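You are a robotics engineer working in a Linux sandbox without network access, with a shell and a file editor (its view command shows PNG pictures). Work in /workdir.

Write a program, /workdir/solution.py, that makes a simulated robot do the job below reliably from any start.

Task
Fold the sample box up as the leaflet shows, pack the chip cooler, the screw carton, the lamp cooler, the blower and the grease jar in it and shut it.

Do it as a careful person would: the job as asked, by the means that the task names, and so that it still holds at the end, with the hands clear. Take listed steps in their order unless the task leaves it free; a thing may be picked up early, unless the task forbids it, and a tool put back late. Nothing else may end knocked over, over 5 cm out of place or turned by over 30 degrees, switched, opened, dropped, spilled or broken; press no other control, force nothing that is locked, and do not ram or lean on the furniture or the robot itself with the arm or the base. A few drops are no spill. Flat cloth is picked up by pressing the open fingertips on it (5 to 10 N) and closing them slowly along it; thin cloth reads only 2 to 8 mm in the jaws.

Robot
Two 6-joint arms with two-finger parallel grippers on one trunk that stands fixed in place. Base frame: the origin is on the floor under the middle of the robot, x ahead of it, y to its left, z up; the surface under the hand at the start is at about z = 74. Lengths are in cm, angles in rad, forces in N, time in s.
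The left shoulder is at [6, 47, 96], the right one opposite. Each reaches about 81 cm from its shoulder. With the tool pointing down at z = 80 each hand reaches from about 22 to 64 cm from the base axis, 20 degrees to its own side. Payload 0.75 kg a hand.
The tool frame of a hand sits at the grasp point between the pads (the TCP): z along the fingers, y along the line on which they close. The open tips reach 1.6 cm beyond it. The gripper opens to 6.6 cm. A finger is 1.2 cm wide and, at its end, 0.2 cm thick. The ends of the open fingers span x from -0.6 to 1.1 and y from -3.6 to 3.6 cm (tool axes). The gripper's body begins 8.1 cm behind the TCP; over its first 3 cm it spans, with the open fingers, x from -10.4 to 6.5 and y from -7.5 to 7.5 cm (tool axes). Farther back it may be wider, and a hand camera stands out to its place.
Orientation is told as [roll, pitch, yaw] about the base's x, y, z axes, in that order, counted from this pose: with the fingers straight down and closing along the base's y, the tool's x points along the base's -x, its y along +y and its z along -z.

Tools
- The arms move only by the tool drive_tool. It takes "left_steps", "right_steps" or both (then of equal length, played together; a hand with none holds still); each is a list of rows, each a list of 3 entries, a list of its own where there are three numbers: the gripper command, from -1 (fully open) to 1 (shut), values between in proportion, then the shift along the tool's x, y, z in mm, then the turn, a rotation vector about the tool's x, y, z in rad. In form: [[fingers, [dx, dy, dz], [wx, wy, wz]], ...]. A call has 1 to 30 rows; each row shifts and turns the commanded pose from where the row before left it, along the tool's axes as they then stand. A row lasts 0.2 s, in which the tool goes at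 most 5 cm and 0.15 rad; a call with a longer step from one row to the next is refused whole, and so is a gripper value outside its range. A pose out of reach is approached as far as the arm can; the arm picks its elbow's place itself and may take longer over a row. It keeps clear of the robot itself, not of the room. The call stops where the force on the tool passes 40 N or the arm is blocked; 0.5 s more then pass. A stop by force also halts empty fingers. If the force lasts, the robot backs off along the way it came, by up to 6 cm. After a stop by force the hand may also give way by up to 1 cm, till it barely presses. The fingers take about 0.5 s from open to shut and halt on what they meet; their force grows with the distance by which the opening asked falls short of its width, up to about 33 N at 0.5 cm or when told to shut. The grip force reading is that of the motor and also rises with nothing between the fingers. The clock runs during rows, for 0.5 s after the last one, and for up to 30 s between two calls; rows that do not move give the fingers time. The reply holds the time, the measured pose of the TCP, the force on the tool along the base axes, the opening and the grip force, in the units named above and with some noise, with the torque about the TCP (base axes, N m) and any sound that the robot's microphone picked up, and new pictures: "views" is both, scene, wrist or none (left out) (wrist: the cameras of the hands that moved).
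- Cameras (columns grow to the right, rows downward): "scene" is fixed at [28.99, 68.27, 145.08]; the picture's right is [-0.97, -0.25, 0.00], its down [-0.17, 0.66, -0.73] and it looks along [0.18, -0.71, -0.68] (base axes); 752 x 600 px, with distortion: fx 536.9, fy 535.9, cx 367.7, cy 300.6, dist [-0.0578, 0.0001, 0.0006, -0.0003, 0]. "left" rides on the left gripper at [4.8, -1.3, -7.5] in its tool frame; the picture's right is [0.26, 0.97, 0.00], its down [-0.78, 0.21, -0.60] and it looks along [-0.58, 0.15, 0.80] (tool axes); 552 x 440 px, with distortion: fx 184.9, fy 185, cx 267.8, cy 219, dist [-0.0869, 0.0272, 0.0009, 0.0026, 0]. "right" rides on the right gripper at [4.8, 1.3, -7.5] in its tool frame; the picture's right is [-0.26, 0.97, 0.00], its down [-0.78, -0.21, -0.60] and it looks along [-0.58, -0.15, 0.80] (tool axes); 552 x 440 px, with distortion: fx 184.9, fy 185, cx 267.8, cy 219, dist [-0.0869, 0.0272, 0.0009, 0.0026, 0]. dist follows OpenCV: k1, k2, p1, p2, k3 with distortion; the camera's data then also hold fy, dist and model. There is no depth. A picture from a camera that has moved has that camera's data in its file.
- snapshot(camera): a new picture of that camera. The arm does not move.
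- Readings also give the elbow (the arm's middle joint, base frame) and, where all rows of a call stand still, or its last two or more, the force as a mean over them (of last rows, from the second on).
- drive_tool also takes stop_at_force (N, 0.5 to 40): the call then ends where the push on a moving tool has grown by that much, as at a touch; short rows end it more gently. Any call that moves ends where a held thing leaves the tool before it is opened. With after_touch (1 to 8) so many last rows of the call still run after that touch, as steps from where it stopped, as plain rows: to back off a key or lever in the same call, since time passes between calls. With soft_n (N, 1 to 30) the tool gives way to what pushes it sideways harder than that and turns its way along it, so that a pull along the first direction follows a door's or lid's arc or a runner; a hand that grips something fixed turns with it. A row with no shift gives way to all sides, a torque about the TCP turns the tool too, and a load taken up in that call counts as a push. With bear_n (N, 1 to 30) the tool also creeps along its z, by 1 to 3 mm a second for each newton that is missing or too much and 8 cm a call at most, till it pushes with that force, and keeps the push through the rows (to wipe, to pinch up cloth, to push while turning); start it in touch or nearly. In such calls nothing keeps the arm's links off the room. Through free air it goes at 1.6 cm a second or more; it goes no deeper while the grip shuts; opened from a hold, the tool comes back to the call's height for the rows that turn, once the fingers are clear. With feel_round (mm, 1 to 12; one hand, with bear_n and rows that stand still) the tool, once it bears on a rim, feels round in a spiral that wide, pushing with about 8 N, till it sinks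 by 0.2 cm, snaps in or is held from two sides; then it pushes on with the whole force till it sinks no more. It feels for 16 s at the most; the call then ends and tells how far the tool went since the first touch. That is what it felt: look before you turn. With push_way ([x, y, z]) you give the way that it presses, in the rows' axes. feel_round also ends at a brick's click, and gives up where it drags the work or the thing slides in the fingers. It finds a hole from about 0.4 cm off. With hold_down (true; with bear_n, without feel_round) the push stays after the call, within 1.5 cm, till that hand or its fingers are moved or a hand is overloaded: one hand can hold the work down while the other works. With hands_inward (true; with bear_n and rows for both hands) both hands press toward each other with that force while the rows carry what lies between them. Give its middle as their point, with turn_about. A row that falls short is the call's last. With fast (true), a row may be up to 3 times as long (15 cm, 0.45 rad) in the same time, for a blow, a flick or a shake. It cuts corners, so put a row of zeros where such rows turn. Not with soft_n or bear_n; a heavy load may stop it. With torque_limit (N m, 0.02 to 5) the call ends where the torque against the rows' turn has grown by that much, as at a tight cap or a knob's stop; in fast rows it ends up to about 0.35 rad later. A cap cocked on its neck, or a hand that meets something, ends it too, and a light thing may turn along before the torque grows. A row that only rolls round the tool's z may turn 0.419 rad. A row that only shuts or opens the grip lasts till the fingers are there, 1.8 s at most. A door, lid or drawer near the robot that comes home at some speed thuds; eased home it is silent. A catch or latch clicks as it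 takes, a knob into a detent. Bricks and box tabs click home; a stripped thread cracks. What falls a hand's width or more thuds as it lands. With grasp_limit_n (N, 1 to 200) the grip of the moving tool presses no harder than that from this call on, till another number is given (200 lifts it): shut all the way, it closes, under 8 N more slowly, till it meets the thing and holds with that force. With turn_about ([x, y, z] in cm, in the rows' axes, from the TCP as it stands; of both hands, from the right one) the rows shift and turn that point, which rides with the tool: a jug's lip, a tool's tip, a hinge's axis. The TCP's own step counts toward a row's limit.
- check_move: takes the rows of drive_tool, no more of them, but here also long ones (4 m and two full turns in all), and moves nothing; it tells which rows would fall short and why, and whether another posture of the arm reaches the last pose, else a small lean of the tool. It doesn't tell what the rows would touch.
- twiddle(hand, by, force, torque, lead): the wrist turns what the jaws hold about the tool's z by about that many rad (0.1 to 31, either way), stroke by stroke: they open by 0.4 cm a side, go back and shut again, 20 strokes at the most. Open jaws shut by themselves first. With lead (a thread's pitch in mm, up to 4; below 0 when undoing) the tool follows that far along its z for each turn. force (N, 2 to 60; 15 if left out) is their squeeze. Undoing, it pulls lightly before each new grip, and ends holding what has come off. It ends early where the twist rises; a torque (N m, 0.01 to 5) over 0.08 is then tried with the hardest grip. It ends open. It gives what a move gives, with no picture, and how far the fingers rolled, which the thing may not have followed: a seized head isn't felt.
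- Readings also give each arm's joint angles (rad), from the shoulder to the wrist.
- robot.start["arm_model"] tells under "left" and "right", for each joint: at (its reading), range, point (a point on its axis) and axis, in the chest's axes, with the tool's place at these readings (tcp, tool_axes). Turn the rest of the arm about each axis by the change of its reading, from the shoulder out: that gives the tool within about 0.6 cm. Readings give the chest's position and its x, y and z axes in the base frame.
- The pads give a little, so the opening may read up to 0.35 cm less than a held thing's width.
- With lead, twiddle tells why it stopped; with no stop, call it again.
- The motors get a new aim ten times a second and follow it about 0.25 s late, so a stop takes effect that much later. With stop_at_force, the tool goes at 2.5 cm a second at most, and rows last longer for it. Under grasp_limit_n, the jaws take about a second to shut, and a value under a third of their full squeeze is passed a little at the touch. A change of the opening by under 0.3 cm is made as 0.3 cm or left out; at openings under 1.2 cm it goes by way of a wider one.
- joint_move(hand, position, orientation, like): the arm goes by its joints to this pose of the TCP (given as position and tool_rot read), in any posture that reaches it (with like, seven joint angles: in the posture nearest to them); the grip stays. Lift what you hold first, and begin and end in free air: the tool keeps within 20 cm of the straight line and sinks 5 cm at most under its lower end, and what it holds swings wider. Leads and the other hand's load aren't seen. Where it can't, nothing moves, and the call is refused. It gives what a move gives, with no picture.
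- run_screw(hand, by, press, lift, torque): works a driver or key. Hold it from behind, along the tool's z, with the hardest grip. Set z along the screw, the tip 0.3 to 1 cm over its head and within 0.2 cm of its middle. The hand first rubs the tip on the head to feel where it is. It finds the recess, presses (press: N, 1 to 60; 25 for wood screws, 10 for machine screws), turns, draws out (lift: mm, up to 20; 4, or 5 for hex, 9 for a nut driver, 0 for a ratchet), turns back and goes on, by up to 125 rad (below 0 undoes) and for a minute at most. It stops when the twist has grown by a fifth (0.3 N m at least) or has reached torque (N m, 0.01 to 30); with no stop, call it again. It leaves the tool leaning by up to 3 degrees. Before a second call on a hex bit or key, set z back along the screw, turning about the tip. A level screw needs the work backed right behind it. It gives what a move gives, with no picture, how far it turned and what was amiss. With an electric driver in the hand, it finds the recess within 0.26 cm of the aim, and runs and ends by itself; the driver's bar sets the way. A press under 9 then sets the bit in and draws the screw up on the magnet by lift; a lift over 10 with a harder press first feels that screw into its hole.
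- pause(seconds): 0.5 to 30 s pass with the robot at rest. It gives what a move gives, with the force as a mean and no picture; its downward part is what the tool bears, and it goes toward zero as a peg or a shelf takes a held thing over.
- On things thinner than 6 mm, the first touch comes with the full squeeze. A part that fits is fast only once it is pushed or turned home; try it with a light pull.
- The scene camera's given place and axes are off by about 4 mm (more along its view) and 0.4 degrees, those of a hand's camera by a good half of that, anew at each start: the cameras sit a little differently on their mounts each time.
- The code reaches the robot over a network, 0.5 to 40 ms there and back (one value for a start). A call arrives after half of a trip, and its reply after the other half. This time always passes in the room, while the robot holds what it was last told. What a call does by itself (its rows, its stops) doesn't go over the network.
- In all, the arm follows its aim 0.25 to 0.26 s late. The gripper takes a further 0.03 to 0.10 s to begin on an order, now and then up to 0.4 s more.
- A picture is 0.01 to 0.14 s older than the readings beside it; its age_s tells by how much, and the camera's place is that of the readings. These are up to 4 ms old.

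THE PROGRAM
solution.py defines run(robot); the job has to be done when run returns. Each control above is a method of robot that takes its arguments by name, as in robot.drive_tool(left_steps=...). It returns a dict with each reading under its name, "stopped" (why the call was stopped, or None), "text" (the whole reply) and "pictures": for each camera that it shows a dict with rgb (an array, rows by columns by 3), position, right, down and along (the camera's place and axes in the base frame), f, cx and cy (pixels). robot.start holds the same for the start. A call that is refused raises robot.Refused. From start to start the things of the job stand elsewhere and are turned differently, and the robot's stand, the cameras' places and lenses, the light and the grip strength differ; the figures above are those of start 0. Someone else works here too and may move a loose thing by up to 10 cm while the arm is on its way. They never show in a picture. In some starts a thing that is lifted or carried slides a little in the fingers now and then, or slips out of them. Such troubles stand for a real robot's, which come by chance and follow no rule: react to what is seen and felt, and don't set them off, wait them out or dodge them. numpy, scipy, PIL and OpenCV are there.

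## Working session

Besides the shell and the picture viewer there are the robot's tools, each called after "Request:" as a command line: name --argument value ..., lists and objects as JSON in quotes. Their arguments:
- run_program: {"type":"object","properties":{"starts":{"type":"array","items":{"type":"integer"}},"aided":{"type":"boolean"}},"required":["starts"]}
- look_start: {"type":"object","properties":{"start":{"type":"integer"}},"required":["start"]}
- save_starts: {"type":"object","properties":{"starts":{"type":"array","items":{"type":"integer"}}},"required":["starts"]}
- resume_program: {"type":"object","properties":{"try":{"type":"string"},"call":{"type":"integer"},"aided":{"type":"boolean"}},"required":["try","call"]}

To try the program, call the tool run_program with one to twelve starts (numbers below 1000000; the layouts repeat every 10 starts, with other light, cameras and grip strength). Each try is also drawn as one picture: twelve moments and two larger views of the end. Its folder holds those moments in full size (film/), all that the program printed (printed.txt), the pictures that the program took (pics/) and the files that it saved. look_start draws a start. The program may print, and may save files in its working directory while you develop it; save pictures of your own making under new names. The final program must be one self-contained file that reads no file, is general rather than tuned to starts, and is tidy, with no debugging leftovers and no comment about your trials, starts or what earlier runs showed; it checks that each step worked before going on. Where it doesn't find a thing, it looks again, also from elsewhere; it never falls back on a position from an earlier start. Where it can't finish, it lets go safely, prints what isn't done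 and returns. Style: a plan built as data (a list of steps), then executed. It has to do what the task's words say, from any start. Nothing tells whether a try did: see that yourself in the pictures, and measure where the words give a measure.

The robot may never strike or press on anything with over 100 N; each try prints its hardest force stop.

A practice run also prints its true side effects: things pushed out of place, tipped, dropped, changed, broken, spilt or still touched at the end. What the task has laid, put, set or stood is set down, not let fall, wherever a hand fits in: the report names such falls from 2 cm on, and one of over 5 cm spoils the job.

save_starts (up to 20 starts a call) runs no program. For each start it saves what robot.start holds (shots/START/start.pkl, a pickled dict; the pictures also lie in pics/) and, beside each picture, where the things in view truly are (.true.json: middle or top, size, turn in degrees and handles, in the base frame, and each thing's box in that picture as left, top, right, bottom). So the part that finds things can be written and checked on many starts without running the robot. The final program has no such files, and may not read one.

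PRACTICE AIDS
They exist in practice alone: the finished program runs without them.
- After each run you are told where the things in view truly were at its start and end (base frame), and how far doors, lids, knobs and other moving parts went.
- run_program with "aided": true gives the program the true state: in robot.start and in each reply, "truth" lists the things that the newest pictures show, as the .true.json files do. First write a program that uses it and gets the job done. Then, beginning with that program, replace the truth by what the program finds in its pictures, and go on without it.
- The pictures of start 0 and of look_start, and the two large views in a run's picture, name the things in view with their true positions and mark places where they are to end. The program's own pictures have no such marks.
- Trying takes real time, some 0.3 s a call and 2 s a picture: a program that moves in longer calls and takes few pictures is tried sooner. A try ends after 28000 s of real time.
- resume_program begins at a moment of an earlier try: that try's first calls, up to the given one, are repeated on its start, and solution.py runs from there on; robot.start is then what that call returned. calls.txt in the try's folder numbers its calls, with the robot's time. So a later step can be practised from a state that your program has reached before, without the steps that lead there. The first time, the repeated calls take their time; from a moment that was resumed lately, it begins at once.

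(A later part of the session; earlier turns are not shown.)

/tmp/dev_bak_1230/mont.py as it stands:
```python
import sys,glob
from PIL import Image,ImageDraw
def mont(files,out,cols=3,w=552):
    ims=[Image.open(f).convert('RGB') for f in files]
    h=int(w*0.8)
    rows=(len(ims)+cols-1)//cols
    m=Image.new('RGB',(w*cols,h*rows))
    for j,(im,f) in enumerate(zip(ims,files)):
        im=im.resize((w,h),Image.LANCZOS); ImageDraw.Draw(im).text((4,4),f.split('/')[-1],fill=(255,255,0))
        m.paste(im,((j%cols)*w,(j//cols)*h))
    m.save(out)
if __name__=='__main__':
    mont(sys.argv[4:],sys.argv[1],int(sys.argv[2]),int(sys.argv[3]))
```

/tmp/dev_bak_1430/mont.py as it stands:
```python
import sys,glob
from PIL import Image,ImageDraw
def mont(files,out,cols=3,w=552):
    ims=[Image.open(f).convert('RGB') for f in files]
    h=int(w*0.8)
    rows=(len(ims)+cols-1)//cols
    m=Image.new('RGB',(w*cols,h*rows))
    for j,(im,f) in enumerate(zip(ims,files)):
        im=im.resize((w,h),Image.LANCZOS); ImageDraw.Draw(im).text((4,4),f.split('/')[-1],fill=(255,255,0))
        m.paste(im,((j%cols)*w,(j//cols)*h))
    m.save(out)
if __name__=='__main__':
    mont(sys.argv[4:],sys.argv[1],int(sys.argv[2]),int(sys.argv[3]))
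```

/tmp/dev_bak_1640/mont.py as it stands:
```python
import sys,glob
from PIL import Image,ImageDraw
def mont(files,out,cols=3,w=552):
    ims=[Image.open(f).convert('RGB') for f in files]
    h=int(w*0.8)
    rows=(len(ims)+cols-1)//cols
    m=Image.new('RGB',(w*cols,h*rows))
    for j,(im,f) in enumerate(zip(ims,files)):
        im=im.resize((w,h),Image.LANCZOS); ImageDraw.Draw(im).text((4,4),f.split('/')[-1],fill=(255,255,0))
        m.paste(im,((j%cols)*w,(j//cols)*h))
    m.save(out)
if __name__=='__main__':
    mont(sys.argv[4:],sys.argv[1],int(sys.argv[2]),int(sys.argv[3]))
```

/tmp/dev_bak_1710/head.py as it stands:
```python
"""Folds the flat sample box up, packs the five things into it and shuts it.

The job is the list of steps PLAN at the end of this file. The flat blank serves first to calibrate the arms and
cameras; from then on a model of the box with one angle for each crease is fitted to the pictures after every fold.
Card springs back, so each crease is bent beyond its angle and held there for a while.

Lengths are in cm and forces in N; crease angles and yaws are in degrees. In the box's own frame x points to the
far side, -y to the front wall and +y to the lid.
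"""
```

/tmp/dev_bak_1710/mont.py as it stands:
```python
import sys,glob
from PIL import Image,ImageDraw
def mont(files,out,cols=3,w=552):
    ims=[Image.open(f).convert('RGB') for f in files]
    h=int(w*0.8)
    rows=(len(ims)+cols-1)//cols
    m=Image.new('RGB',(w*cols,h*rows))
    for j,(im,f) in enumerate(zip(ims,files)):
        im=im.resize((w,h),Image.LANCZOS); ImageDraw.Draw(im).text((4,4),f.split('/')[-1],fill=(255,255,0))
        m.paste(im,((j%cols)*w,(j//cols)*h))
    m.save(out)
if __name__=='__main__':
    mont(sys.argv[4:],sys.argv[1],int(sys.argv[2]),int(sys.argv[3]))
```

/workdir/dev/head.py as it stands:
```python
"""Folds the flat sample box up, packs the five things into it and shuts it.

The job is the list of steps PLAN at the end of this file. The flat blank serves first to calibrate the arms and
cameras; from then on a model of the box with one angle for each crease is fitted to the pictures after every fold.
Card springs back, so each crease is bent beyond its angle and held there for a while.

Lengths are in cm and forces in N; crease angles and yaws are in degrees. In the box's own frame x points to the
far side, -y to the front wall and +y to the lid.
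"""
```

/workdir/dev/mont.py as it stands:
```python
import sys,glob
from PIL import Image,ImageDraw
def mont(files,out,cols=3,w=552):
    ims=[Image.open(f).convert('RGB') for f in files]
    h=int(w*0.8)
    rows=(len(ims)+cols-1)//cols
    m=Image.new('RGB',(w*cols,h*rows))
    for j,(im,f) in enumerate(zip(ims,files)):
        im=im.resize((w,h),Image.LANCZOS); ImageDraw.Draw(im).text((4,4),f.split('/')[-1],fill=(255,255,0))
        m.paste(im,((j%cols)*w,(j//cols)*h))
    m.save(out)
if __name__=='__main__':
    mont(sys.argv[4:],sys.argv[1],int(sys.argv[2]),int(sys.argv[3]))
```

```bash
cd /workdir/runs/120_start6/pics; python3 /workdir/dev/mont.py /tmp/m.png 3 460 $(ls *.png | grep -v ^000)
```

```text
(no output)
```

View /tmp/m.png

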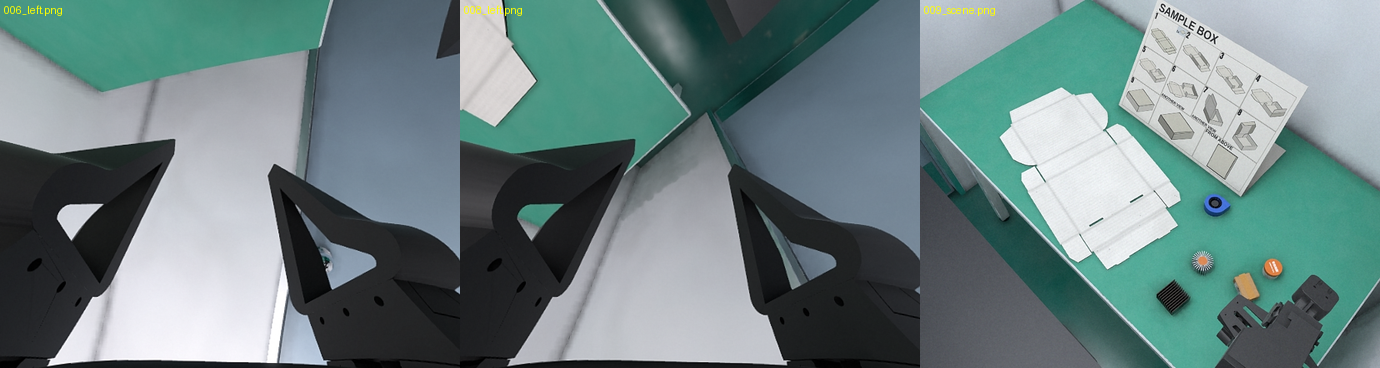

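```bash
cd /workdir/dev; ls; cat parts.txt; cat fin.py; wc -l *.py
```

```text
arm.py
base.py
cam.py
dbg.py
dry.py
exp.py
fin.py
fold.py
goods.py
head.py
hold.py
job.py
kin.py
l
lid.py
main.py
mk.py
model.py
mont.py
n
nn
off.py
old
pack.py
parts.bak
parts.main
parts.txt
plan.py
room.py
see.py
show.py
shut.py
sm
sub.py
track.py
walls.py
base kin cam model arm see track goods room job hold fold walls lid pack shut plan
#!/usr/bin/env python3
"""fin.py: builds the final solution"""
import re,os,ast,io,tokenize,collections
os.chdir(os.path.dirname(os.path.abspath(__file__)))
HEAD=dict(kin='The arms',cam='Cameras',model='The box',arm='Moving the arms',see='Calibrating on the flat blank',track='Following the box as it is folded',
 goods='The things to pack',room='Clearances',job='The work',plan='The plan')
def section(p):
    t=''.join(l for l in open(p+'.py') if not re.match(r'\s*(note|note_if|seen|spotted|tell|where)\(',l)).strip('\n')+'\n'
    return (f'# ---- {HEAD[p]} '.ljust(100,'-')+'\n\n' if p in HEAD else '')+t
src=open('head.py').read()+'\n\n'.join(section(p) for p in open('parts.main').read().split()+['main'])
tree=ast.parse(src)
names=collections.Counter(t.string for t in tokenize.generate_tokens(io.StringIO(src).readline) if t.type==tokenize.NAME)
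for n in ast.walk(tree):
    if isinstance(n,(ast.FunctionDef,ast.ClassDef)):
        if names[n.name]<2 and n.name not in('run','__init__','__getitem__'): print('unused def',n.name)
    if isinstance(n,ast.FunctionDef):
        st={x.id for x in ast.walk(n) if isinstance(x,ast.Name) and isinstance(x.ctx,ast.Store)}|{a.arg for a in n.args.args}
        ld={x.id for x in ast.walk(n) if isinstance(x,ast.Name) and isinstance(x.ctx,ast.Load)}
        u=st-ld-{'_','s','attempt'}
        if u: print('unused in',n.name,u)
for n in tree.body:
    for x in ast.walk(n) if isinstance(n,(ast.Assign,ast.Import,ast.ImportFrom)) else []:
        k=x.id if isinstance(x,ast.Name) and isinstance(x.ctx,ast.Store) else (x.asname or x.name) if isinstance(x,ast.alias) else None
        if k and names[k]<2: print('unused global',k)
at=collections.Counter((x.attr,type(x.ctx).__name__) for x in ast.walk(tree) if isinstance(x,ast.Attribute))
print('write-only attrs',[a for a,c in at if c=='Store' and not at[a,'Load']])
open('../solution.py','w').write(src); print(len(src.splitlines()),'lines')
   210 arm.py
    83 base.py
    28 cam.py
    79 dbg.py
    19 dry.py
     5 exp.py
    27 fin.py
   194 fold.py
    87 goods.py
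     9 head.py
   127 hold.py
   193 job.py
    62 kin.py
   117 lid.py
     8 main.py
    13 mk.py
    96 model.py
    13 mont.py
    29 off.py
   125 pack.py
    44 plan.py
   112 room.py
   161 see.py
     6 show.py
   113 shut.py
     4 sub.py
   160 track.py
   246 walls.py
  2370 total
```

```bash
cd /workdir/dev; ./fin.py; sed -n 1,560p ../solution.py
```

```text
write-only attrs []
2169 lines
"""Folds the flat sample box up, packs the five things into it and shuts it.

The job is the list of steps PLAN at the end of this file. The flat blank serves first to calibrate the arms and
cameras; from then on a model of the box with one angle for each crease is fitted to the pictures after every fold.
Card springs back, so each crease is bent beyond its angle and held there for a while.

Lengths are in cm and forces in N; crease angles and yaws are in degrees. In the box's own frame x points to the
far side, -y to the front wall and +y to the lid.
"""
import math
import re
from collections import namedtuple
from contextlib import suppress
import numpy as np
import cv2
from scipy.ndimage import map_coordinates
from scipy.optimize import least_squares
from scipy.spatial.distance import cdist
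from scipy.spatial.transform import Rotation as Rot

R0 = np.diag([-1.0, 1.0, -1.0])
HANDS = ('left', 'right')
rad = math.radians


def unit(v):
    v = np.asarray(v, float)
    return v / np.linalg.norm(v)


def rotv(v):
    return Rot.from_rotvec(np.asarray(v, float)).as_matrix()


def logr(R):
    return Rot.from_matrix(R).as_rotvec()


def pose(R, p):
    T = np.eye(4)
    T[:3, :3] = R
    T[:3, 3] = p
    return T


def inv(T):
    return pose(T[:3, :3].T, -T[:3, :3].T @ T[:3, 3])


def xf(T, p):
    return np.asarray(p, float) @ T[:3, :3].T + T[:3, 3]


def frame(z, y):
    z = unit(z)
    y = np.asarray(y, float)
    y = unit(y - z * (y @ z))
    return np.column_stack([np.cross(y, z), y, z])


def read_pose(r, h):
    return pose(Rot.from_euler('xyz', r[h + '_tool_rot']).as_matrix() @ R0, r[h + '_position'])


def blend(A, B, t):
    return pose(A[:3, :3] @ rotv(t * logr(A[:3, :3].T @ B[:3, :3])), A[:3, 3] * (1 - t) + B[:3, 3] * t)


def row(g, A, B):
    D = inv(A) @ B
    return [float(g), [float(v) for v in D[:3, 3] * 10], [float(v) for v in logr(D[:3, :3])]]


def nudge(x):
    """A small pose from six numbers: rotation vector, then shift."""
    return pose(rotv(x[:3]), x[3:])


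def unnudge(T):
    return np.r_[logr(T[:3, :3]), T[:3, 3]]


def moved(T, shift):
    return pose(T[:3, :3], T[:3, 3] + shift)


def raised(T, h):
    return moved(T, [0, 0, h])


def backed(T, d):
    return T @ pose(np.eye(3), [0, 0, -d])


# ---- The arms ------------------------------------------------------------------------------------

def rz(a):
    c, s = math.cos(a), math.sin(a)
    return np.array([[c, -s, 0], [s, c, 0], [0, 0, 1.0]])


def ry(a):
    c, s = math.cos(a), math.sin(a)
    return np.array([[c, 0, s], [0, 1.0, 0], [-s, 0, c]])


def wrap(a):
    return (a + math.pi) % (2 * math.pi) - math.pi


class Chain:
    """Kinematics of one arm: waist, shoulder, elbow, forearm roll, wrist pitch, wrist roll."""
    CRANK = 0.196

    def __init__(s, start, hand):
        m = start['arm_model'][hand]
        P = np.array(m['point'])
        s.S = P[1] + [0, 0, round(start['chest position'][2], 1)]
        s.L = [np.linalg.norm(P[3] - P[1]), np.linalg.norm(P[5] - P[3]), np.linalg.norm(np.array(m['tcp']) - P[5])]
        k = math.copysign(1, m['axis'][0][2])
        s.sign = np.array([k, 1, 1, k, 1, k])

    def read(s, angles):
        return np.delete(np.array(angles), 2) * s.sign

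    def links(s, q):
        Z = rz(q[0])
        E = s.S + Z @ ry(q[1] + s.CRANK)[:, 2] * s.L[0]
        F = Z @ ry(q[1] + q[2])
        W = E + F[:, 2] * s.L[1]
        G = F @ rz(q[3])
        R = G @ ry(q[4]) @ rz(q[5])
        return E, W, pose(R, W + R[:, 2] * s.L[2]), np.array([[0, 0, 1], Z[:, 1], Z[:, 1], F[:, 2], G[:, 1], R[:, 2]])

    def fk(s, q):
        return s.links(q)[2]

    def jacobian(s, q):
        E, W, T, A = s.links(q)
        return np.vstack([np.cross(A, T[:3, 3] - np.array([s.S, s.S, E, W, W, W])).T, A.T])

    def ik(s, T, near=None):
        """Joint angles for a tool pose, and by how much (cm) it lies beyond the arm's reach."""
        w = T[:3, 3] - T[:3, 2] * s.L[2] - s.S
        az, r, d = math.atan2(w[1], w[0]), math.hypot(w[0], w[1]), np.linalg.norm(w)
        over = d - (s.L[0] + s.L[1])
        d = min(d, s.L[0] + s.L[1] - 1e-3)
        a = math.atan2(r, w[2])
        a1 = a - math.acos(np.clip((s.L[0] ** 2 + d * d - s.L[1] ** 2) / (2 * s.L[0] * d), -1, 1))
        a2 = a + math.acos(np.clip((s.L[1] ** 2 + d * d - s.L[0] ** 2) / (2 * s.L[1] * d), -1, 1))
        M = (rz(az) @ ry(a2)).T @ T[:3, :3]
        p, r1, r2 = math.acos(np.clip(M[2, 2], -1, 1)), math.atan2(M[1, 2], M[0, 2]), math.atan2(M[2, 1], -M[2, 0])
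        q = np.array([az, a1 - s.CRANK, a2 - a1 + s.CRANK, r1, p, r2])
        if near is not None:
            alt = q * [1, 1, 1, 1, -1, 1] + [0, 0, 0, math.pi, 0, math.pi]
            both = [near + wrap(c - near) for c in (q, alt)]
            q = min(both, key=lambda c: np.abs(c - near).sum())
        return q, over


# ---- Cameras -------------------------------------------------------------------------------------

class Cam:
    def __init__(s, p):
        R = np.column_stack([p['right'], p['down'], p['along']])
        u, _, vt = np.linalg.svd(R)
        s.T = pose(u @ vt, p['position'])
        s.K = np.array([[p['f'], 0, p['cx']], [0, p.get('fy', p['f']), p['cy']], [0, 0, 1.0]])
        s.d = np.array(p.get('dist', np.zeros(5)), float)

    def pix(s, Pc):
        z = np.maximum(Pc[..., 2], 1e-3)
        x, y = Pc[..., 0] / z, Pc[..., 1] / z
        r2 = np.minimum(x * x + y * y, 6.0)
        k1, k2, p1, p2, k3 = s.d
        g = 1 + r2 * (k1 + r2 * (k2 + r2 * k3))
        return np.stack([s.K[0, 0] * (x * g + 2 * p1 * x * y + p2 * (r2 + 2 * x * x)) + s.K[0, 2],
                         s.K[1, 1] * (y * g + p1 * (r2 + 2 * y * y) + 2 * p2 * x * y) + s.K[1, 2]], -1)

    def proj(s, P):
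        return s.pix(xf(inv(s.T), P))

    def rays(s, uv):
        uv = np.asarray(uv, float).reshape(-1, 1, 2)
        n = cv2.undistortPointsIter(uv, s.K, s.d, None, None, (3, 30, 1e-7)).reshape(-1, 2)
        return np.c_[n, np.ones(len(n))] @ s.T[:3, :3].T

    def on_plane(s, uv, z):
        d = s.rays(uv)
        return s.T[:3, 3] + d * ((z - s.T[2, 3]) / d[:, 2])[:, None]


# ---- The box -------------------------------------------------------------------------------------

TABLE = 74.0
CARD = 0.28
HX, HY, WALL = 10.15, 8.65, 5.12


def mirrored(pts):
    return [(-x, y) for x, y in pts]


def whole(pts):
    return pts + mirrored(pts)[::-1]


SIDE = [(HX, -8.33), (15.27, -8.33), (15.27, 8.33), (HX, 8.33)]
EAR = [(10.45, 8.33), (15.08, 8.33), (15.08, 12.4), (14.2, 14.2), (10.45, 14.2)]
FRONT_EAR = [(10.45, -8.33), (15.08, -8.33), (15.08, -12.5), (14.2, -14.35), (10.45, -14.35)]
WING = [(9.65, 14.35), (10.9, 14.7), (12.2, 15.8), (13.97, 19.0), (13.97, 27.7), (9.65, 29.48)]
# name: (parent, a point on the crease, the way the panel runs from it, outline on the flat blank)
PANELS = {
    'base': (None, None, None, whole([(HX, -HY), (HX, HY)])),
    'near': ('base', (-HX, 0), (-1, 0), mirrored(SIDE)),
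    'far': ('base', (HX, 0), (1, 0), SIDE),
    'near_front': ('near', (0, -8.33), (0, -1), mirrored(FRONT_EAR)),
    'far_front': ('far', (0, -8.33), (0, -1), FRONT_EAR),
    'near_back': ('near', (0, 8.33), (0, 1), mirrored(EAR)),
    'far_back': ('far', (0, 8.33), (0, 1), EAR),
    'front': ('base', (0, -HY), (0, -1), whole([(10.22, -13.77), (10.22, -HY)])),
    'rim': ('front', (0, -13.77), (0, -1), whole([(9.9, -14.44), (9.9, -13.77)])),
    'inner': ('rim', (0, -14.44), (0, -1), whole([(9.75, -19.42), (9.75, -14.44)])),
    'back': ('base', (0, HY), (0, 1), whole([(HX, HY), (HX, 13.77)])),
    'lid': ('back', (0, 13.77), (0, 1), whole([(9.65, 13.77), (9.65, 30.05)])),
    'near_wing': ('lid', (-9.65, 0), (-1, 0), mirrored(WING)),
    'far_wing': ('lid', (9.65, 0), (1, 0), WING),
    'tuck': ('lid', (0, 30.05), (0, 1), whole([(9.15, 30.05), (8.0, 34.35)])),
}
NAMES = list(PANELS)
IX = {n: i for i, n in enumerate(NAMES)}
SLOT = [(3.8, -8.2), (7.4, -8.2), (7.4, -7.78), (3.8, -7.78)]


def outline(name):
    P = np.array(PANELS[name][3], float)
    Q = np.roll(P, -1, 0)
    return P if np.sum(P[:, 0] * Q[:, 1] - P[:, 1] * Q[:, 0]) > 0 else P[::-1]


OUTLINES = [outline(n) for n in NAMES]


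def panel_frames(B, q):
    """Where each panel's flat coordinates lie, for base pose B and crease angles q (degrees)."""
    F = [B]
    for i, n in enumerate(NAMES[1:], 1):
        parent, p, d, _ = PANELS[n]
        a = rad(q[i])
        c, s = math.cos(a), math.sin(a)
        u, w = np.array([d[0], d[1], 0.0]), np.array([0, 0, 1.0])
        R = np.eye(3) + (c - 1) * (np.outer(u, u) + np.outer(w, w)) + s * (np.outer(w, u) - np.outer(u, w))
        p = np.array([p[0], p[1], 0.0])
        F.append(F[IX[parent]] @ pose(R, p - R @ p))
    return np.array(F)


def edge_samples(gap=0.6):
    """Points on the cut edges (kind 0) and creases (kind 1): panel, x, y, outward x, y, kind."""
    out = []
    for i, P in enumerate(OUTLINES):
        for a, b in zip(P, np.roll(P, -1, 0)):
            L = np.linalg.norm(b - a)
            t = (b - a) / L
            n = np.array([t[1], -t[0]])
            k = max(1, int(L / gap))
            for f in (np.arange(k) + 0.5) / k:
                p = a + f * (b - a)
                other = [j for j, Q in enumerate(OUTLINES) if j != i and within(Q, (p + 0.03 * n)[None])[0]]
                if NAMES[i] == 'inner' and n[1] < -0.9 and 3.95 < abs(p[0]) < 7.3:
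                    p = p + 0.3 * n
                out.append([i, *p, *n, other[0] if other else -1])
    for sx in (1, -1):
        for x in np.arange(4.05, 7.2, 0.5):
            out += [[0, sx * x, SLOT[0][1], 0, 1, -1], [0, sx * x, SLOT[2][1], 0, -1, -1]]
        out += [[0, sx * SLOT[0][0], -7.97, sx, 0, -1], [0, sx * SLOT[1][0], -7.97, -sx, 0, -1]]
    return np.array(out)


def within(P, pts, margin=0.0):
    E = np.roll(P, -1, 0) - P
    N = np.c_[E[:, 1], -E[:, 0]] / np.linalg.norm(E, axis=1)[:, None]
    return np.all(pts @ N.T - np.sum(N * P, 1) < margin, axis=1)


EDGES = edge_samples()


def box_pose(x, y, yaw):
    return pose(rotv([0, 0, rad(yaw)]), [x, y, TABLE + CARD / 2])


# ---- Moving the arms -----------------------------------------------------------------------------

TIP = np.array([0.38, 0.0, 1.6])
OPEN = 6.6


class Failed(Exception):
    pass


def grip(width):
    return float(np.clip(1 - 2 * width / OPEN, -1, 1))


class Arm:
    """One arm: follows paths given for its true pose, allowing for sag, friction and calibration."""
    SAG = np.array([0, 5.1, 2.4, 2.4, 2.8, 0]) * 1e-3
    DRAG = np.array([2.7, 6.8, 2.5, 4.0, 3.5, 3.0]) * 1e-3
    STIFF = np.array([167.0, 250, 240, 67, 170, 20])
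    LOAD_DRAG = np.array([0, 2.7, 2.8, 0, 2.0, 0]) * 1e-3

    def __init__(s, start, hand):
        s.hand, s.chain = hand, Chain(start, hand)
        s.side = 1 if s.chain.S[1] > 0 else -1
        s.offsets, s.shift, s.mount = np.zeros(6), np.zeros(3), np.eye(4)
        s.width, s.push, s.finger = OPEN, np.zeros(3), 0
        s.bias, s.unsure = np.zeros((2, 6)), True
        s.update(start)
        s.cmd, s.q_aim, s.way = s.resting(), s.q.copy(), np.zeros(6)

    def update(s, r):
        s.read = read_pose(r, s.hand)
        s.q = s.chain.ik(s.read, s.chain.read(r[s.hand + '_joint angles']))[0]
        s.gap, s.grip_force = r[s.hand + '_grip_width'], r[s.hand + '_grip_force']

    def true(s, q):
        T = s.chain.fk(q + s.offsets)
        T[:3, 3] += s.shift
        return T

    def joints(s, T, near):
        q, over = s.chain.ik(pose(T[:3, :3], T[:3, 3] - s.shift), near)
        return q - s.offsets, over

    @property
    def now(s):
        return s.true(s.q)

    @property
    def aim(s):
        return s.true(s.q_aim)

    def weight(s, q):
        E, W, T, A = s.chain.links(q)
        u, f, z = (E - s.chain.S) / s.chain.L[0], (W - E) / s.chain.L[1], T[:3, 2] - 0.4 * T[:3, 0]
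        arms = np.array([z, 3.7 * u + 2.1 * f + z, 2.1 * f + z, z, z, z])
        return np.sum(A * np.cross(arms, [0, 0, -1.0]), 1)

    def lag(s, q, way):
        g = s.weight(q)
        learnt = s.bias[0] * (1 + way) / 2 + s.bias[1] * (1 - way) / 2
        return s.SAG * g - way * (s.DRAG + s.LOAD_DRAG * np.abs(g)) + learnt

    def resting(s):
        """The commanded pose at which the arm stays where it is without pushing."""
        return s.chain.fk(s.q - s.lag(s.q, np.zeros(6)))

    def give(s, q, F, gap):
        """How far the joints give under a force at the fingertip that touches."""
        J, tip = s.chain.jacobian(q), s.chain.fk(q)[:3, :3] @ (TIP + [0, s.finger * gap / 2, 0])
        return (J[:3].T @ F + J[3:].T @ np.cross(tip, F)) / 100 / s.STIFF

    def pressing(s, T, F):
        """The pose to aim at so that the shut fingertips, held up at T, press with force F."""
        q = s.joints(T, None)[0]
        return s.true(q + s.give(q, np.array(F, float), 0))

    def rows(s, poses, widths, pushes):
        out, at = [], s.q_aim
        for T, w, F in zip(poses, widths, pushes):
            q, _ = s.joints(T, s.q_aim)
            moved = np.abs(q - at) > 0.0015
            s.way = np.where(moved, np.sign(q - at), s.way)
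            at = np.where(moved, q, at)
            relief = 1 - np.array([0, 0.5, 0, 0, 0, 0]) * min(1.0, -F[2] / 12)
            C = s.chain.fk(q - s.lag(q, s.way * relief) + s.give(q, F, w or s.gap))
            out.append((grip(w), C))
            s.q_aim, s.width, s.push = q, w, F
        return out

    def learn(s):
        miss = np.clip(s.q - s.q_aim, -0.012, 0.012)
        s.bias[0] += 0.15 * miss * (s.way > 0) * [1, 1, 1, 0, 1, 0]
        s.bias[1] += 0.15 * miss * (s.way < 0) * [1, 1, 1, 0, 1, 0]


def span(A, B, speed, turn=None):
    """Rows needed from A to B at this speed (cm a row)."""
    D = inv(A) @ B
    return max(np.linalg.norm(D[:3, 3]) / speed, np.linalg.norm(logr(D[:3, :3])) / (turn or min(0.11, 0.08 * speed)))


class Rig:
    def __init__(s, robot):
        s.robot, s.last = robot, robot.start
        s.arms = {h: Arm(robot.start, h) for h in HANDS}
        s.left, s.right = s.arms['left'], s.arms['right']
        s.clicks = 0

    def move(s, paths, speed=2.0, width=None, push=None, free=False, rest=0, laden=False, **options):
        """Takes one or both hands through their lists of poses (of equal length) together."""
        paths = {a: [a.aim] + list(p if isinstance(p, list) else [p]) for a, p in paths.items()}
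        count, times = len(next(iter(paths.values()))), []
        for k in range(count - 1):
            n = max(1, math.ceil(max(span(p[k], p[k + 1], speed) for p in paths.values()) - 1e-6))
            times += [(k, (i + 1) / n) for i in range(n)]
        goals, shares = {}, np.minimum(1, np.arange(1, len(times) + rest + 1) / len(times))
        times += times[-1:] * rest
        for a, p in paths.items():
            w = [a.width] + list(width) if np.ndim(width) else [a.width if width is None else width] * count
            F = np.asarray((push or {}).get(a, a.push), float)
            goals[a] = a.rows([blend(p[k], p[k + 1], t) for k, t in times], [w[k] + t * (w[k + 1] - w[k]) for k, t in times],
                              [a.push + t * (F - a.push) for t in shares])
        r = s.play(goals, laden, options)
        if free:
            for a in paths:
                a.learn()
        return r

    def play(s, goals, laden, options):
        """Sends each hand's (grip, commanded pose) goals as rows. A stop is a failure, but a laden hand is told of it instead."""
        done, total = 0, len(next(iter(goals.values())))
        for _ in range(total + 3):
            steps, at, index = {a: [] for a in goals}, {a: a.cmd for a in goals}, []
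            for k in range(done, total):
                n = math.ceil(max(span(at[a], g[k][1], 4.9, 0.147) for a, g in goals.items()) + 1e-9)
                if len(index) + n > 30:
                    break
                for a, g in goals.items():
                    way = [blend(at[a], g[k][1], i / n) for i in range(n + 1)]
                    steps[a] += [row(g[k][0], A, B) for A, B in zip(way, way[1:])]
                    at[a] = way[-1]
                index += [k] * n
            done = index[-1] + 1
            r = s.take(s.robot.drive_tool(**{a.hand + '_steps': rows for a, rows in steps.items()}, **options))
            for a in goals:
                a.cmd = at[a]
                if r['stopped'] or any(k.startswith(a.hand + ' hand out of reach') for k in r):
                    s.command(a, a.resting())
            for a in s.arms.values():
                if r['stopped'] and a not in goals:
                    s.command(a, a.cmd)
            if r['stopped'] and 'left the tool' in r['stopped'] and not laden:
                done = index[int(re.search(r'row (\d+)', r['stopped'])[1]) - 1]
            elif r['stopped'] or any(np.linalg.norm(a.cmd[:3, 3] - at[a][:3, 3]) > 4 for a in goals):
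                for a in goals:
                    a.q_aim, a.way, a.push, a.width = a.q.copy(), np.zeros(6), np.zeros(3), min(a.gap, OPEN) if a.width else 0
                if laden:
                    return dict(r, stopped=r['stopped'] or 'out of reach')
                raise Failed('a hand was stopped on its way')
            if done == total:
                break
        return r

    def command(s, a, T):
        """Sets a hand's commanded pose outright, for the start, a stop or a row out of reach leave it only roughly known."""
        angles = Rot.from_matrix(T[:3, :3] @ R0).as_euler('xyz')
        try:
            r = s.robot.joint_move(hand=a.hand, position=T[:3, 3].tolist(), orientation=angles.tolist(), like=list(s.last[a.hand + '_joint angles']))
            a.unsure = bool(r['stopped'])
        except s.robot.Refused:
            way = [blend(a.resting(), T, t) for t in np.linspace(0, 1, 4)]
            r = s.robot.drive_tool(**{a.hand + '_steps': [row(grip(a.width), A, B) for A, B in zip(way, way[1:])]})
            a.unsure = True
        s.take(r)
        a.cmd = a.resting() if r['stopped'] else T

    def dwell(s, seconds):
        """Holds still: a crease that is kept bent for some seconds springs back less."""
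        return s.take(s.robot.pause(seconds=seconds))

    def relax(s, arm):
        """Makes the pose that a hand has got to its aim, so that it stops straining against what it holds."""
        arm.q_aim = arm.q.copy()
        s.move({arm: arm.aim}, rest=1)

    def insist(s, arm, limit, rounds=2):
        """Pushes harder, up to a limit, while a load keeps the fingertips from their aim; returns how far off they stay."""
        for k in range(rounds + 1):
            miss = xf(arm.aim, TIP) - xf(arm.now, TIP)
            if np.linalg.norm(miss) < 0.25 or k == rounds:
                return np.linalg.norm(miss)
            yields = np.array([xf(arm.true(arm.q + arm.give(arm.q, F, 0)), TIP) - xf(arm.now, TIP) for F in np.eye(3)]).T
            F = arm.push + np.linalg.solve(yields, miss)
            s.move({arm: arm.aim}, push={arm: F * min(1, limit / np.linalg.norm(F))}, rest=1)

    def take(s, r):
        s.last = r
        for a in s.arms.values():
            a.update(r)
        s.clicks += r.get('heard', '').count('click')
        return r


def tip_pose(R, p, tip=TIP):
    return pose(R, np.asarray(p, float) - R @ tip)


def lean(az, tilt):
    az, tilt = rad(az), rad(tilt)
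    return np.array([math.sin(tilt) * math.cos(az), math.sin(tilt) * math.sin(az), -math.cos(tilt)])


# ---- Calibrating on the flat blank ---------------------------------------------------------------

TABLE_GREEN = np.array([74, 152, 130])


def balance(rgb):
    """The gains for a camera's red, green and blue that give the table its usual colour."""
    P = rgb[::4, ::4].reshape(-1, 3).astype(float)
    P = P[(P[:, 1] > 1.5 * P[:, 0]) & (P[:, 1] > P[:, 2])]
    return TABLE_GREEN / np.median(P[P[:, 1] > 0.75 * np.percentile(P[:, 1], 95)], 0)


class View(Cam):
    """A picture with the maps that tell card from table, and the arm's joints when it was taken."""

    def __init__(s, p, gains, arm=None):
        super().__init__(p)
        s.rgb = np.float32(p['rgb'] * gains)
        f = cv2.GaussianBlur(s.rgb, (0, 0), 0.7)
        s.white, s.light = f.min(2), f.max(2)
        s.green = np.clip(((f[..., 1] - f[..., 0]) / (f[..., 1] + 10) - 0.12) / 0.12, 0, 1) * np.clip((f[..., 1] - 25) / 15, 0, 1)
        s.card = np.clip((s.white - 70) / 50, 0, 1) * (1 - s.green) - s.green
        s.arm, s.given = arm, s.T.copy()
        if arm:
            s.q, s.gap, s.seat = arm.q.copy(), arm.gap, inv(arm.read) @ s.given

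    def sees(s, P):
        Pc = xf(inv(s.T), P)
        uv = s.pix(Pc)
        inside = np.all((uv > 4) & (uv < np.array(s.white.shape[::-1]) - 5), -1)
        return uv, inside & (Pc[..., 2] > 1.5) & (np.hypot(Pc[..., 0], Pc[..., 1]) < 2.2 * Pc[..., 2])

    def normals(s, P, along, out):
        """Pixels of edge points, and the edge's outward normal in the picture."""
        uv = s.proj(P)
        t = s.proj(P + 0.02 * along) - uv
        n = np.c_[t[:, 1], -t[:, 0]] / (np.linalg.norm(t, axis=1)[:, None] + 1e-9)
        return uv, n * np.sign(np.sum(n * (s.proj(P + 0.02 * out) - uv), 1))[:, None]


def sample(img, uv):
    return map_coordinates(img, [uv[..., 1], uv[..., 0]], order=1, mode='nearest')


def find_steps(img, uv, n, reach, gate=None):
    """Strongest fall of brightness along each normal: its pixel and its height."""
    t = np.arange(-reach - 1, reach + 1.1, 0.5)
    S = uv[:, None] + t[None, :, None] * n[:, None]
    v = sample(img, S)
    fall = v[:, :-4] - v[:, 4:]
    worth = fall if gate is None else fall * sample(gate, S[:, 2:-2] + 2.5 * n[:, None])
    k, i = np.clip(worth.argmax(1), 1, fall.shape[1] - 2), np.arange(len(uv))
    a, b, c = fall[i, k - 1], fall[i, k], fall[i, k + 1]
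    off = t[2:-2][k] + 0.5 * np.clip((c - a) / (2 * (2 * b - a - c) + 1e-6), -1, 1)
    return uv + off[:, None] * n, worth[i, k]
```

```bash
cd /workdir/dev; sed -n 561,900p ../solution.py
```

```text
CUT = EDGES[EDGES[:, 5] < 0]
FLAT = np.c_[CUT[:, 1:3], np.full(len(CUT), CARD / 2)]
FLAT_OUT = np.c_[CUT[:, 3:5], np.zeros(len(CUT))]
FLAT_ALONG = np.cross([0, 0, 1.0], FLAT_OUT)


def blank_score(view, B, band):
    """How well a flat blank at B has card inside its outline and table outside."""
    total = 0
    for sign in (1, -1):
        uv, ok = view.sees(xf(B, FLAT - sign * band * FLAT_OUT))
        uv = np.rint(uv[ok]).astype(int)
        total += sign * view.card[uv[:, 1], uv[:, 0]].sum()
    return total


def find_blank(view):
    """The flat blank's place, searched for over the whole table."""
    best = []
    for yaw in range(-60, 61, 5):
        best += [(blank_score(view, box_pose(x, y, yaw), 1.5), x, y, yaw) for x in range(30, 62, 2) for y in range(-20, 26, 2)]
    p = np.array(max(best)[1:], float)
    steps = np.array(list(np.ndindex(5, 5, 5))) - 2.0
    for size in (0.6, 0.25):
        p = max(p + steps * size * [1, 1, 2.5], key=lambda c: blank_score(view, box_pose(*c), 1.5 * size))
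    return p


def sight_blank(view, B, turn):
    """The camera's pose against the flat blank and the weight of that measurement, or None."""
    start, pivot = view.T.copy(), pose(np.eye(3), -view.seat[:3, :3].T @ view.seat[:3, 3] if view.arm else [0, 0, 0])
    steps = np.array(list(np.ndindex(7, 7, 7))) / 3 - 1
    for size in (turn, turn / 3):
        T = view.T
        trials = [T @ pivot @ pose(rotv(w * size), [0, 0, 0]) @ inv(pivot) for w in steps]
        view.T = max(trials, key=lambda C: blank_score(view, T @ inv(C) @ B, 0.3 + 8 * size))
    P, along, out = xf(B, FLAT), FLAT_ALONG @ B[:3, :3].T, FLAT_OUT @ B[:3, :3].T
    for reach in (12, 8, 5, 3, 2):
        uv, n = view.normals(P, along, out)
        hit, height = find_steps(view.white, uv, n, reach, view.green)
        ok, T = (height > 30) & view.sees(P)[1], view.T
        if ok.sum() < 45:
            return None

        def residuals(x):
            miss = np.sum((view.pix(xf(inv(T @ nudge(x)), P[ok])) - hit[ok]) * n[ok], 1)
            return np.r_[miss, unnudge(inv(start) @ T @ nudge(x)) * [10, 10, 10, 0.5, 0.5, 0.5]]
        fit = least_squares(residuals, np.zeros(6), loss='cauchy', f_scale=max(0.5, reach / 5))
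        view.T = T @ nudge(fit.x)
    if np.median(np.abs(fit.fun)) > 0.4:
        return None
    spread = np.linalg.inv(fit.jac.T @ fit.jac) + np.diag([0.001] * 3 + [0.03] * 3) ** 2
    return inv(B) @ view.T, np.linalg.cholesky(np.linalg.inv(spread)).T


def finger_outline(gap):
    """Points on the fingertips' outline as a hand's camera sees it, and the way it runs (tool frame)."""
    P, along = [], []
    for side in (1, -1):
        a, b = np.array([-0.154, side * gap / 2, 1.6]), np.array([0.906, side * gap / 2, 1.6])
        for p, q in [(a + [-0.3, 0, -1.6], a), (a, b), (b, b + [0.2, side * 1.1, -1.6])]:
            P += [p + (q - p) * t for t in np.linspace(0.2, 0.8, 5)]
            along += [side * (q - p)] * 5
    return np.array(P), np.array(along)


def sight_fingers(views):
    """Where the open fingertips' outline lies in a hand's pictures: points, pixels and normals."""
    view, P, along = views[0], *finger_outline(OPEN)
    light = np.percentile([v.light for v in views], 75, axis=0)
    shift = np.zeros(3)
    for reach in (8, 5, 3, 2):
        def pixels(x, Q=P):
            return view.pix(xf(inv(view.seat), Q) - x)
        uv = pixels(shift)
        t = pixels(shift, P + 0.01 * along) - uv
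        n = np.c_[-t[:, 1], t[:, 0]] / np.linalg.norm(t, axis=1)[:, None]
        hit, height = find_steps(light, uv, n, reach)
        ok = height > 20
        shift = least_squares(lambda x: np.r_[np.sum((pixels(x) - hit) * n, 1)[ok], x], shift, loss='soft_l1', f_scale=0.5).x
    return P[ok], hit[ok], n[ok]


def calibrate(arms, sights, fingers, place):
    """Fits the blank's place and each arm's joint offsets, shift and camera mount to all sightings."""
    prior = np.array([0.015, 0.015, 0.015, 0.05, 0.05, 0.08, 0.4, 0.4, 0.15, 0.005, 0.005, 0.005, 0.25, 0.25, 0.35])

    def apply(x):
        for a, p in zip(arms, x[3:].reshape(-1, 15) * prior):
            a.offsets, a.shift, a.mount = p[:6], p[6:9], nudge(p[9:])
        return box_pose(*(place + x[:3]))

    def residuals(x):
        B, out = apply(x), [x[3:]]
        for view, C, weight in sights:
            if view.arm:
                out.append(weight @ unnudge(inv(B @ C) @ view.arm.true(view.q) @ view.seat @ view.arm.mount))
            else:
                out.append(unnudge(inv(view.given) @ B @ C) / [0.007, 0.007, 0.007, 0.4, 0.4, 0.7])
        for view, (P, hit, n) in fingers:
            out.append(np.sum((view.pix(xf(inv(view.seat @ view.arm.mount), P)) - hit) * n, 1) / 0.8)
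        return np.concatenate(out)
    x = least_squares(residuals, np.zeros(3 + 15 * len(arms)), diff_step=None, x_scale=1.0).x
    x = least_squares(residuals, x, loss='soft_l1', f_scale=2.0).x
    apply(x)
    return place + x[:3]


# ---- Following the box as it is folded -----------------------------------------------------------

def sides_of(P):
    return [(P[k % len(P)], P[(k + 1) % len(P)]) for k in range(6)]


FACES = np.array([[[[*a, z], [*b, z]] for a, b in sides_of(P)] for P in OUTLINES for z in (-CARD / 2, CARD / 2)])
OWNER = np.repeat(np.arange(len(NAMES)), 2)


def cut_edges():
    """The blank's cut edges, which are brown: panel, both ends and the outward normal."""
    out = []
    for i, P in enumerate(OUTLINES):
        for a, b in sides_of(P)[:len(P)]:
            n = unit([b[1] - a[1], a[0] - b[0]])
            if not any(within(Q, ((a + b) / 2 + 0.03 * n)[None])[0] for Q in OUTLINES):
                out.append([i, *a, 0, *b, 0, *n, 0])
    out = np.array(out)
    return out[:, 0].astype(int), out[:, 1:].reshape(-1, 3, 3)


CUT_OWNER, CUT_LINES = cut_edges()
# Places in the box's state of parallel creases, where one bending more and the other less looks nearly the same.
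IN_LINE = [(3 + IX[a], 3 + IX[b]) for a, b in (('back', 'lid'), ('lid', 'tuck'), ('front', 'inner'), ('rim', 'inner'))]


def units(V):
    return V / (np.linalg.norm(V, axis=-1, keepdims=True) + 1e-12)


def cover(F, eye, rays):
    """How deep (rad) each ray lies within the box's silhouette; below zero it misses the box."""
    M = F[OWNER]
    V = np.einsum('fij,fekj->kefi', M[:, :3, :3], FACES) + M[:, :3, 3] - eye
    N = units(np.cross(V[0], V[1])) * np.sign(np.sum(M[:, :3, 2] * V[0, 0], 1))[:, None]
    return (N.astype(np.float32).reshape(-1, 3) @ rays.T).reshape(6, len(M), -1).min(0).max(0)


def off_cut(F, eye, rays):
    """How far (rad) each ray passes from the nearest cut edge that faces the camera."""
    M = F[CUT_OWNER]
    A, B, out = np.einsum('fij,fkj->kfi', M[:, :3, :3], CUT_LINES)
    A, B = A + M[:, :3, 3] - eye, B + M[:, :3, 3] - eye
    facing = np.sum(out * units(A + B), 1) < 0.1
    A, B = units(A[facing]), units(B[facing])
    N = units(np.cross(A, B))
    beyond = np.minimum(0, np.minimum(np.cross(N, A) @ rays.T, np.cross(B, N) @ rays.T))
    return np.hypot(N @ rays.T, beyond).min(0, initial=1.0)


class Sight:
    """What a picture tells of the box: rays to card and table, to their boundary and to brown edges."""

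    def __init__(s, view):
        s.view, s.eye, s.pixel = view, view.T[:3, 3], 1 / view.K[0, 0]
        f = cv2.GaussianBlur(view.rgb, (0, 0), 1.0)
        rows, cols = np.mgrid[4:f.shape[0] - 4:7, 4:f.shape[1] - 4:7].reshape(2, -1)
        label, (rays, near) = view.card[rows, cols], s.cast(np.c_[cols, rows])
        keep = near & (np.abs(label) > 0.5)
        s.grid, s.label = rays[keep], label[keep]
        tint = f[..., 1] - f[..., 0]
        uv, n = s.ridges(np.hypot(*np.gradient(tint)), tint, 4.0)
        inside = uv - 4 * n
        good = (sample(view.green, uv + 3 * n) > 0.8) & (sample(view.card, inside) > 0.3) & (sample(view.light, uv - 2 * n) > 70)
        uv, n = [v[good][::1 + good.sum() // 600] for v in (uv, n)]
        (s.edge, near), beyond = s.cast(uv), s.cast(uv + 2 * n)[0]
        s.edge, s.beyond = s.edge[near], beyond[near]
        s.band = np.linalg.norm(s.edge - s.beyond, axis=1)
        warm = (f[..., 0] - f[..., 2]) / (f[..., 0] + 20)
        thin = cv2.morphologyEx(np.maximum(warm, -0.03), cv2.MORPH_TOPHAT, np.ones((13, 13), np.uint8))
        crest = (thin > 0.08) & (view.light > 50) & (view.white < 220) & (thin >= 0.9 * cv2.dilate(thin, np.ones((3, 3), np.uint8)))
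        uv = np.argwhere(crest)[:, ::-1]
        s.brown = s.cast(uv[::1 + len(uv) // 400])[0]

    def cast(s, uv):
        """Unit rays through pixels, and whether they meet the table where the work goes on."""
        d = units(s.view.rays(uv)) if len(uv) else np.zeros((0, 3))
        P = s.eye + d * ((TABLE - s.eye[2]) / np.minimum(d[:, 2], -1e-3))[:, None]
        return d.astype(np.float32), (P[:, 0] > 30.3) & (P[:, 0] < np.where(np.abs(P[:, 1]) < 24, 65, 72)) & (np.abs(P[:, 1]) < 61)

    @staticmethod
    def ridges(slope, tint, least):
        """Pixels where the tint changes fastest, and the way in which it grows."""
        at = np.argwhere(slope > least)
        uv = at[:, ::-1].astype(float)
        n = units(np.stack(np.gradient(tint)[::-1], -1)[at[:, 0], at[:, 1]])
        a, b, c = [sample(slope, uv + k * n) for k in (-1, 0, 1)]
        top = (b >= a) & (b > c)
        return (uv + n * ((c - a) / (2 * (2 * b - a - c) + 1e-6))[:, None])[top], n[top]

    def score(s, F, blur):
        near = np.exp(-(off_cut(F, s.eye, s.brown) / blur) ** 2).sum()
        return s.label[cover(F, s.eye, s.grid) > 0].sum() + 0.15 * near

    def misses(s, F):
        return np.r_[cover(F, s.eye, s.beyond) + s.band, off_cut(F, s.eye, s.brown)] / s.pixel


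class Box:
    """The box's place (x, y, yaw) and its crease angles, as last seen or expected."""

    def __init__(s, place):
        s.state = np.r_[place, np.zeros(len(NAMES))]
        s.doubt = np.zeros(len(s.state))

    def __getitem__(s, name):
        return s.state[3 + IX[name]]

    def expect(s, name, angle, doubt):
        s.state[3 + IX[name]], s.doubt[3 + IX[name]] = angle, doubt

    @property
    def pose(s):
        return box_pose(*s.state[:3])

    def frames(s, state=None, **angles):
        state = (s.state if state is None else state).copy()
        for name, angle in angles.items():
            state[3 + IX[name]] = angle
        return panel_frames(box_pose(*state[:3]), state[3:])

    def fit(s, sights, slid=1.5):
        """Fits the state to the sights; returns how many boundary points agree with it, and their share."""
        s.doubt[:3] = slid, slid, 3 * slid
        free, start = np.flatnonzero(s.doubt > 0), s.state.copy()
        doubt = s.doubt[free]

        def state(x):
            full = start.copy()
            full[free] += x * doubt
            return full

        def worth(x, blur):
            F = s.frames(state(x))
            return sum(v.score(F, blur) for v in sights) - 1.5 * x @ x
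        x = np.zeros(len(free))
        axes, vague = np.eye(len(start))[:, free], np.r_[[True] * 3, s.doubt[3:] > 4]
        ways = [axes[k] * s.doubt[k] for k in np.flatnonzero(vague)]
        ways += [(axes[i] - axes[j]) * min(s.doubt[[i, j]]) for i, j in IN_LINE if vague[i] and vague[j]]
        for size, blur in ((0.7, 0.06), (0.5, 0.05), (0.25, 0.03), (0.1, 0.02)):
            for way in ways:
                steps = np.linspace(-3, 3, 7 + 2 * int(size * way.max() / 6))
                x = max((x + size * j * way / doubt for j in steps), key=lambda c: worth(c, blur))
        for scale in (4.0, 1.5, 0.8):
            def residuals(c):
                F = s.frames(state(c))
                m = np.concatenate([v.misses(F) for v in sights]) / scale
                return np.r_[0.5 * m / np.sqrt(1 + m * m / 4), c]
            x = least_squares(residuals, x, jac=lambda c: slopes(residuals, c, 0.004), max_nfev=8).x
        J = slopes(residuals, x, 0.02)
        s.state, s.spread = state(x), np.zeros(len(start))
        s.spread[free] = np.sqrt(np.diag(np.linalg.inv(J.T @ J))) * doubt
        s.doubt[free] = np.clip(3 * s.spread[free], 2, doubt)
        F = s.frames()
        m = np.abs(np.concatenate([v.misses(F)[:len(v.edge)] for v in sights]))
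        return np.sum(m < 2), np.sum(m < 2) / max(1, np.sum(m < 20))


def slopes(f, x, step):
    y = f(x)
    return np.array([(f(x + step * e) - y) / step for e in np.eye(len(x))]).T


# ---- The things to pack --------------------------------------------------------------------------

def ring(r, count=20):
    a = np.arange(count) * 2 * math.pi / count
    return r * np.c_[np.cos(a), np.sin(a)]


def oblong(a, b):
    corners = np.array([[a, b], [-a, b], [-a, -b], [a, -b]]) / 2
    return np.vstack([np.linspace(p, q, 5, endpoint=False) for p, q in zip(corners, np.roll(corners, -1, 0))])


def prism(outline, low, high):
    return np.vstack([np.c_[outline, np.full(len(outline), z)] for z in (low, high)])


# foot: its outline; patch: the part that has the colour; period: after which turn it looks the same (0: round);
# across: the ways in which the jaws may close on it; force: how hard they may
Good = namedtuple('Good', 'foot height colour patch period across force')
SCROLL = np.vstack([ring(2.46)[5:] + [-0.04, -0.04], [[2.5, 0], [2.55, 1.2], [2.55, 2.5], [1.2, 2.5]]])
ANY_WAY = tuple(range(0, 180, 20))
GOODS = {
    'chip cooler': Good(oblong(5, 5), 2.5, 'black', prism(oblong(4.9, 4.9), 0, 2.3), 90, (0, 90), 18),
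    'screw carton': Good(oblong(5.5, 3.6), 2.2, 'tan', prism(oblong(5.5, 3.6), 0.3, 2.2), 180, (90,), 10),
    'lamp cooler': Good(ring(2.3), 2.4, 'orange', prism(ring(1.0), 2.4, 2.4), 0, ANY_WAY, 16),
    'blower': Good(SCROLL, 2.0, 'blue', prism(SCROLL, 0, 2.0), 360, (0, 90, 112, 135, 158), 12),
    'grease jar': Good(ring(1.9), 2.8, 'orange', prism(ring(1.9), 2.1, 2.8), 0, ANY_WAY, 12),
}


def good_pose(place):
    return pose(rz(rad(place[3])), place[:3])


def good_points(name, place):
    good = GOODS[name]
    return xf(good_pose(place), np.vstack([prism(good.foot, 0.8, good.height), prism(good.foot[::3] / 2, good.height, good.height)]))


def patches(view, colour):
    """The outlines of the picture's patches of a colour; blur makes warm ones pale, so they are cut at several levels."""
    r, g, b = cv2.GaussianBlur(view.rgb, (0, 0), 0.6).transpose(2, 0, 1) + 1
    warmth, kernel = (r - g) / (r + g) * (b < 0.9 * g) * (r > 55), np.ones((3, 3), np.uint8)
    dark = [cv2.morphologyEx(np.uint8((view.light < level) & (view.green < 0.6)), cv2.MORPH_CLOSE, kernel) for level in (46, 62)]
    masks = {'black': dark, 'blue': [(b > 1.22 * g) & (b > r + 40)], 'orange': [warmth > level for level in (0.04, 0.11, 0.18)],
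             'tan': [warmth > 0.03, (warmth > 0.03) & (cv2.dilate(warmth, kernel, iterations=2) < 0.2)]}[colour]
    least, most = {'orange': (0.185, 1), 'tan': (0.07, 0.185)}.get(colour, (-1, 1))
    for mask in masks:
        for outline in cv2.findContours(cv2.morphologyEx(np.uint8(mask), cv2.MORPH_OPEN, kernel), cv2.RETR_EXTERNAL, cv2.CHAIN_APPROX_NONE)[0]:
            if len(outline) > 10:
                inside = cv2.drawContours(np.zeros(mask.shape, np.uint8), [outline], 0, 1, -1) > 0
                if least < np.percentile(warmth[inside], 85) < most:
                    yield outline[:, 0]


def hull(uv):
    return cv2.convexHull(np.asarray(uv, np.float32))


def overlap(A, B):
    """What two convex outlines share, as a part of what they cover together."""
    both = max(0.0, cv2.intersectConvexConvex(A, B)[0])
    return both / (cv2.contourArea(A) + cv2.contourArea(B) - both + 1e-6)


def fit_good(view, good, contour, floor):
```

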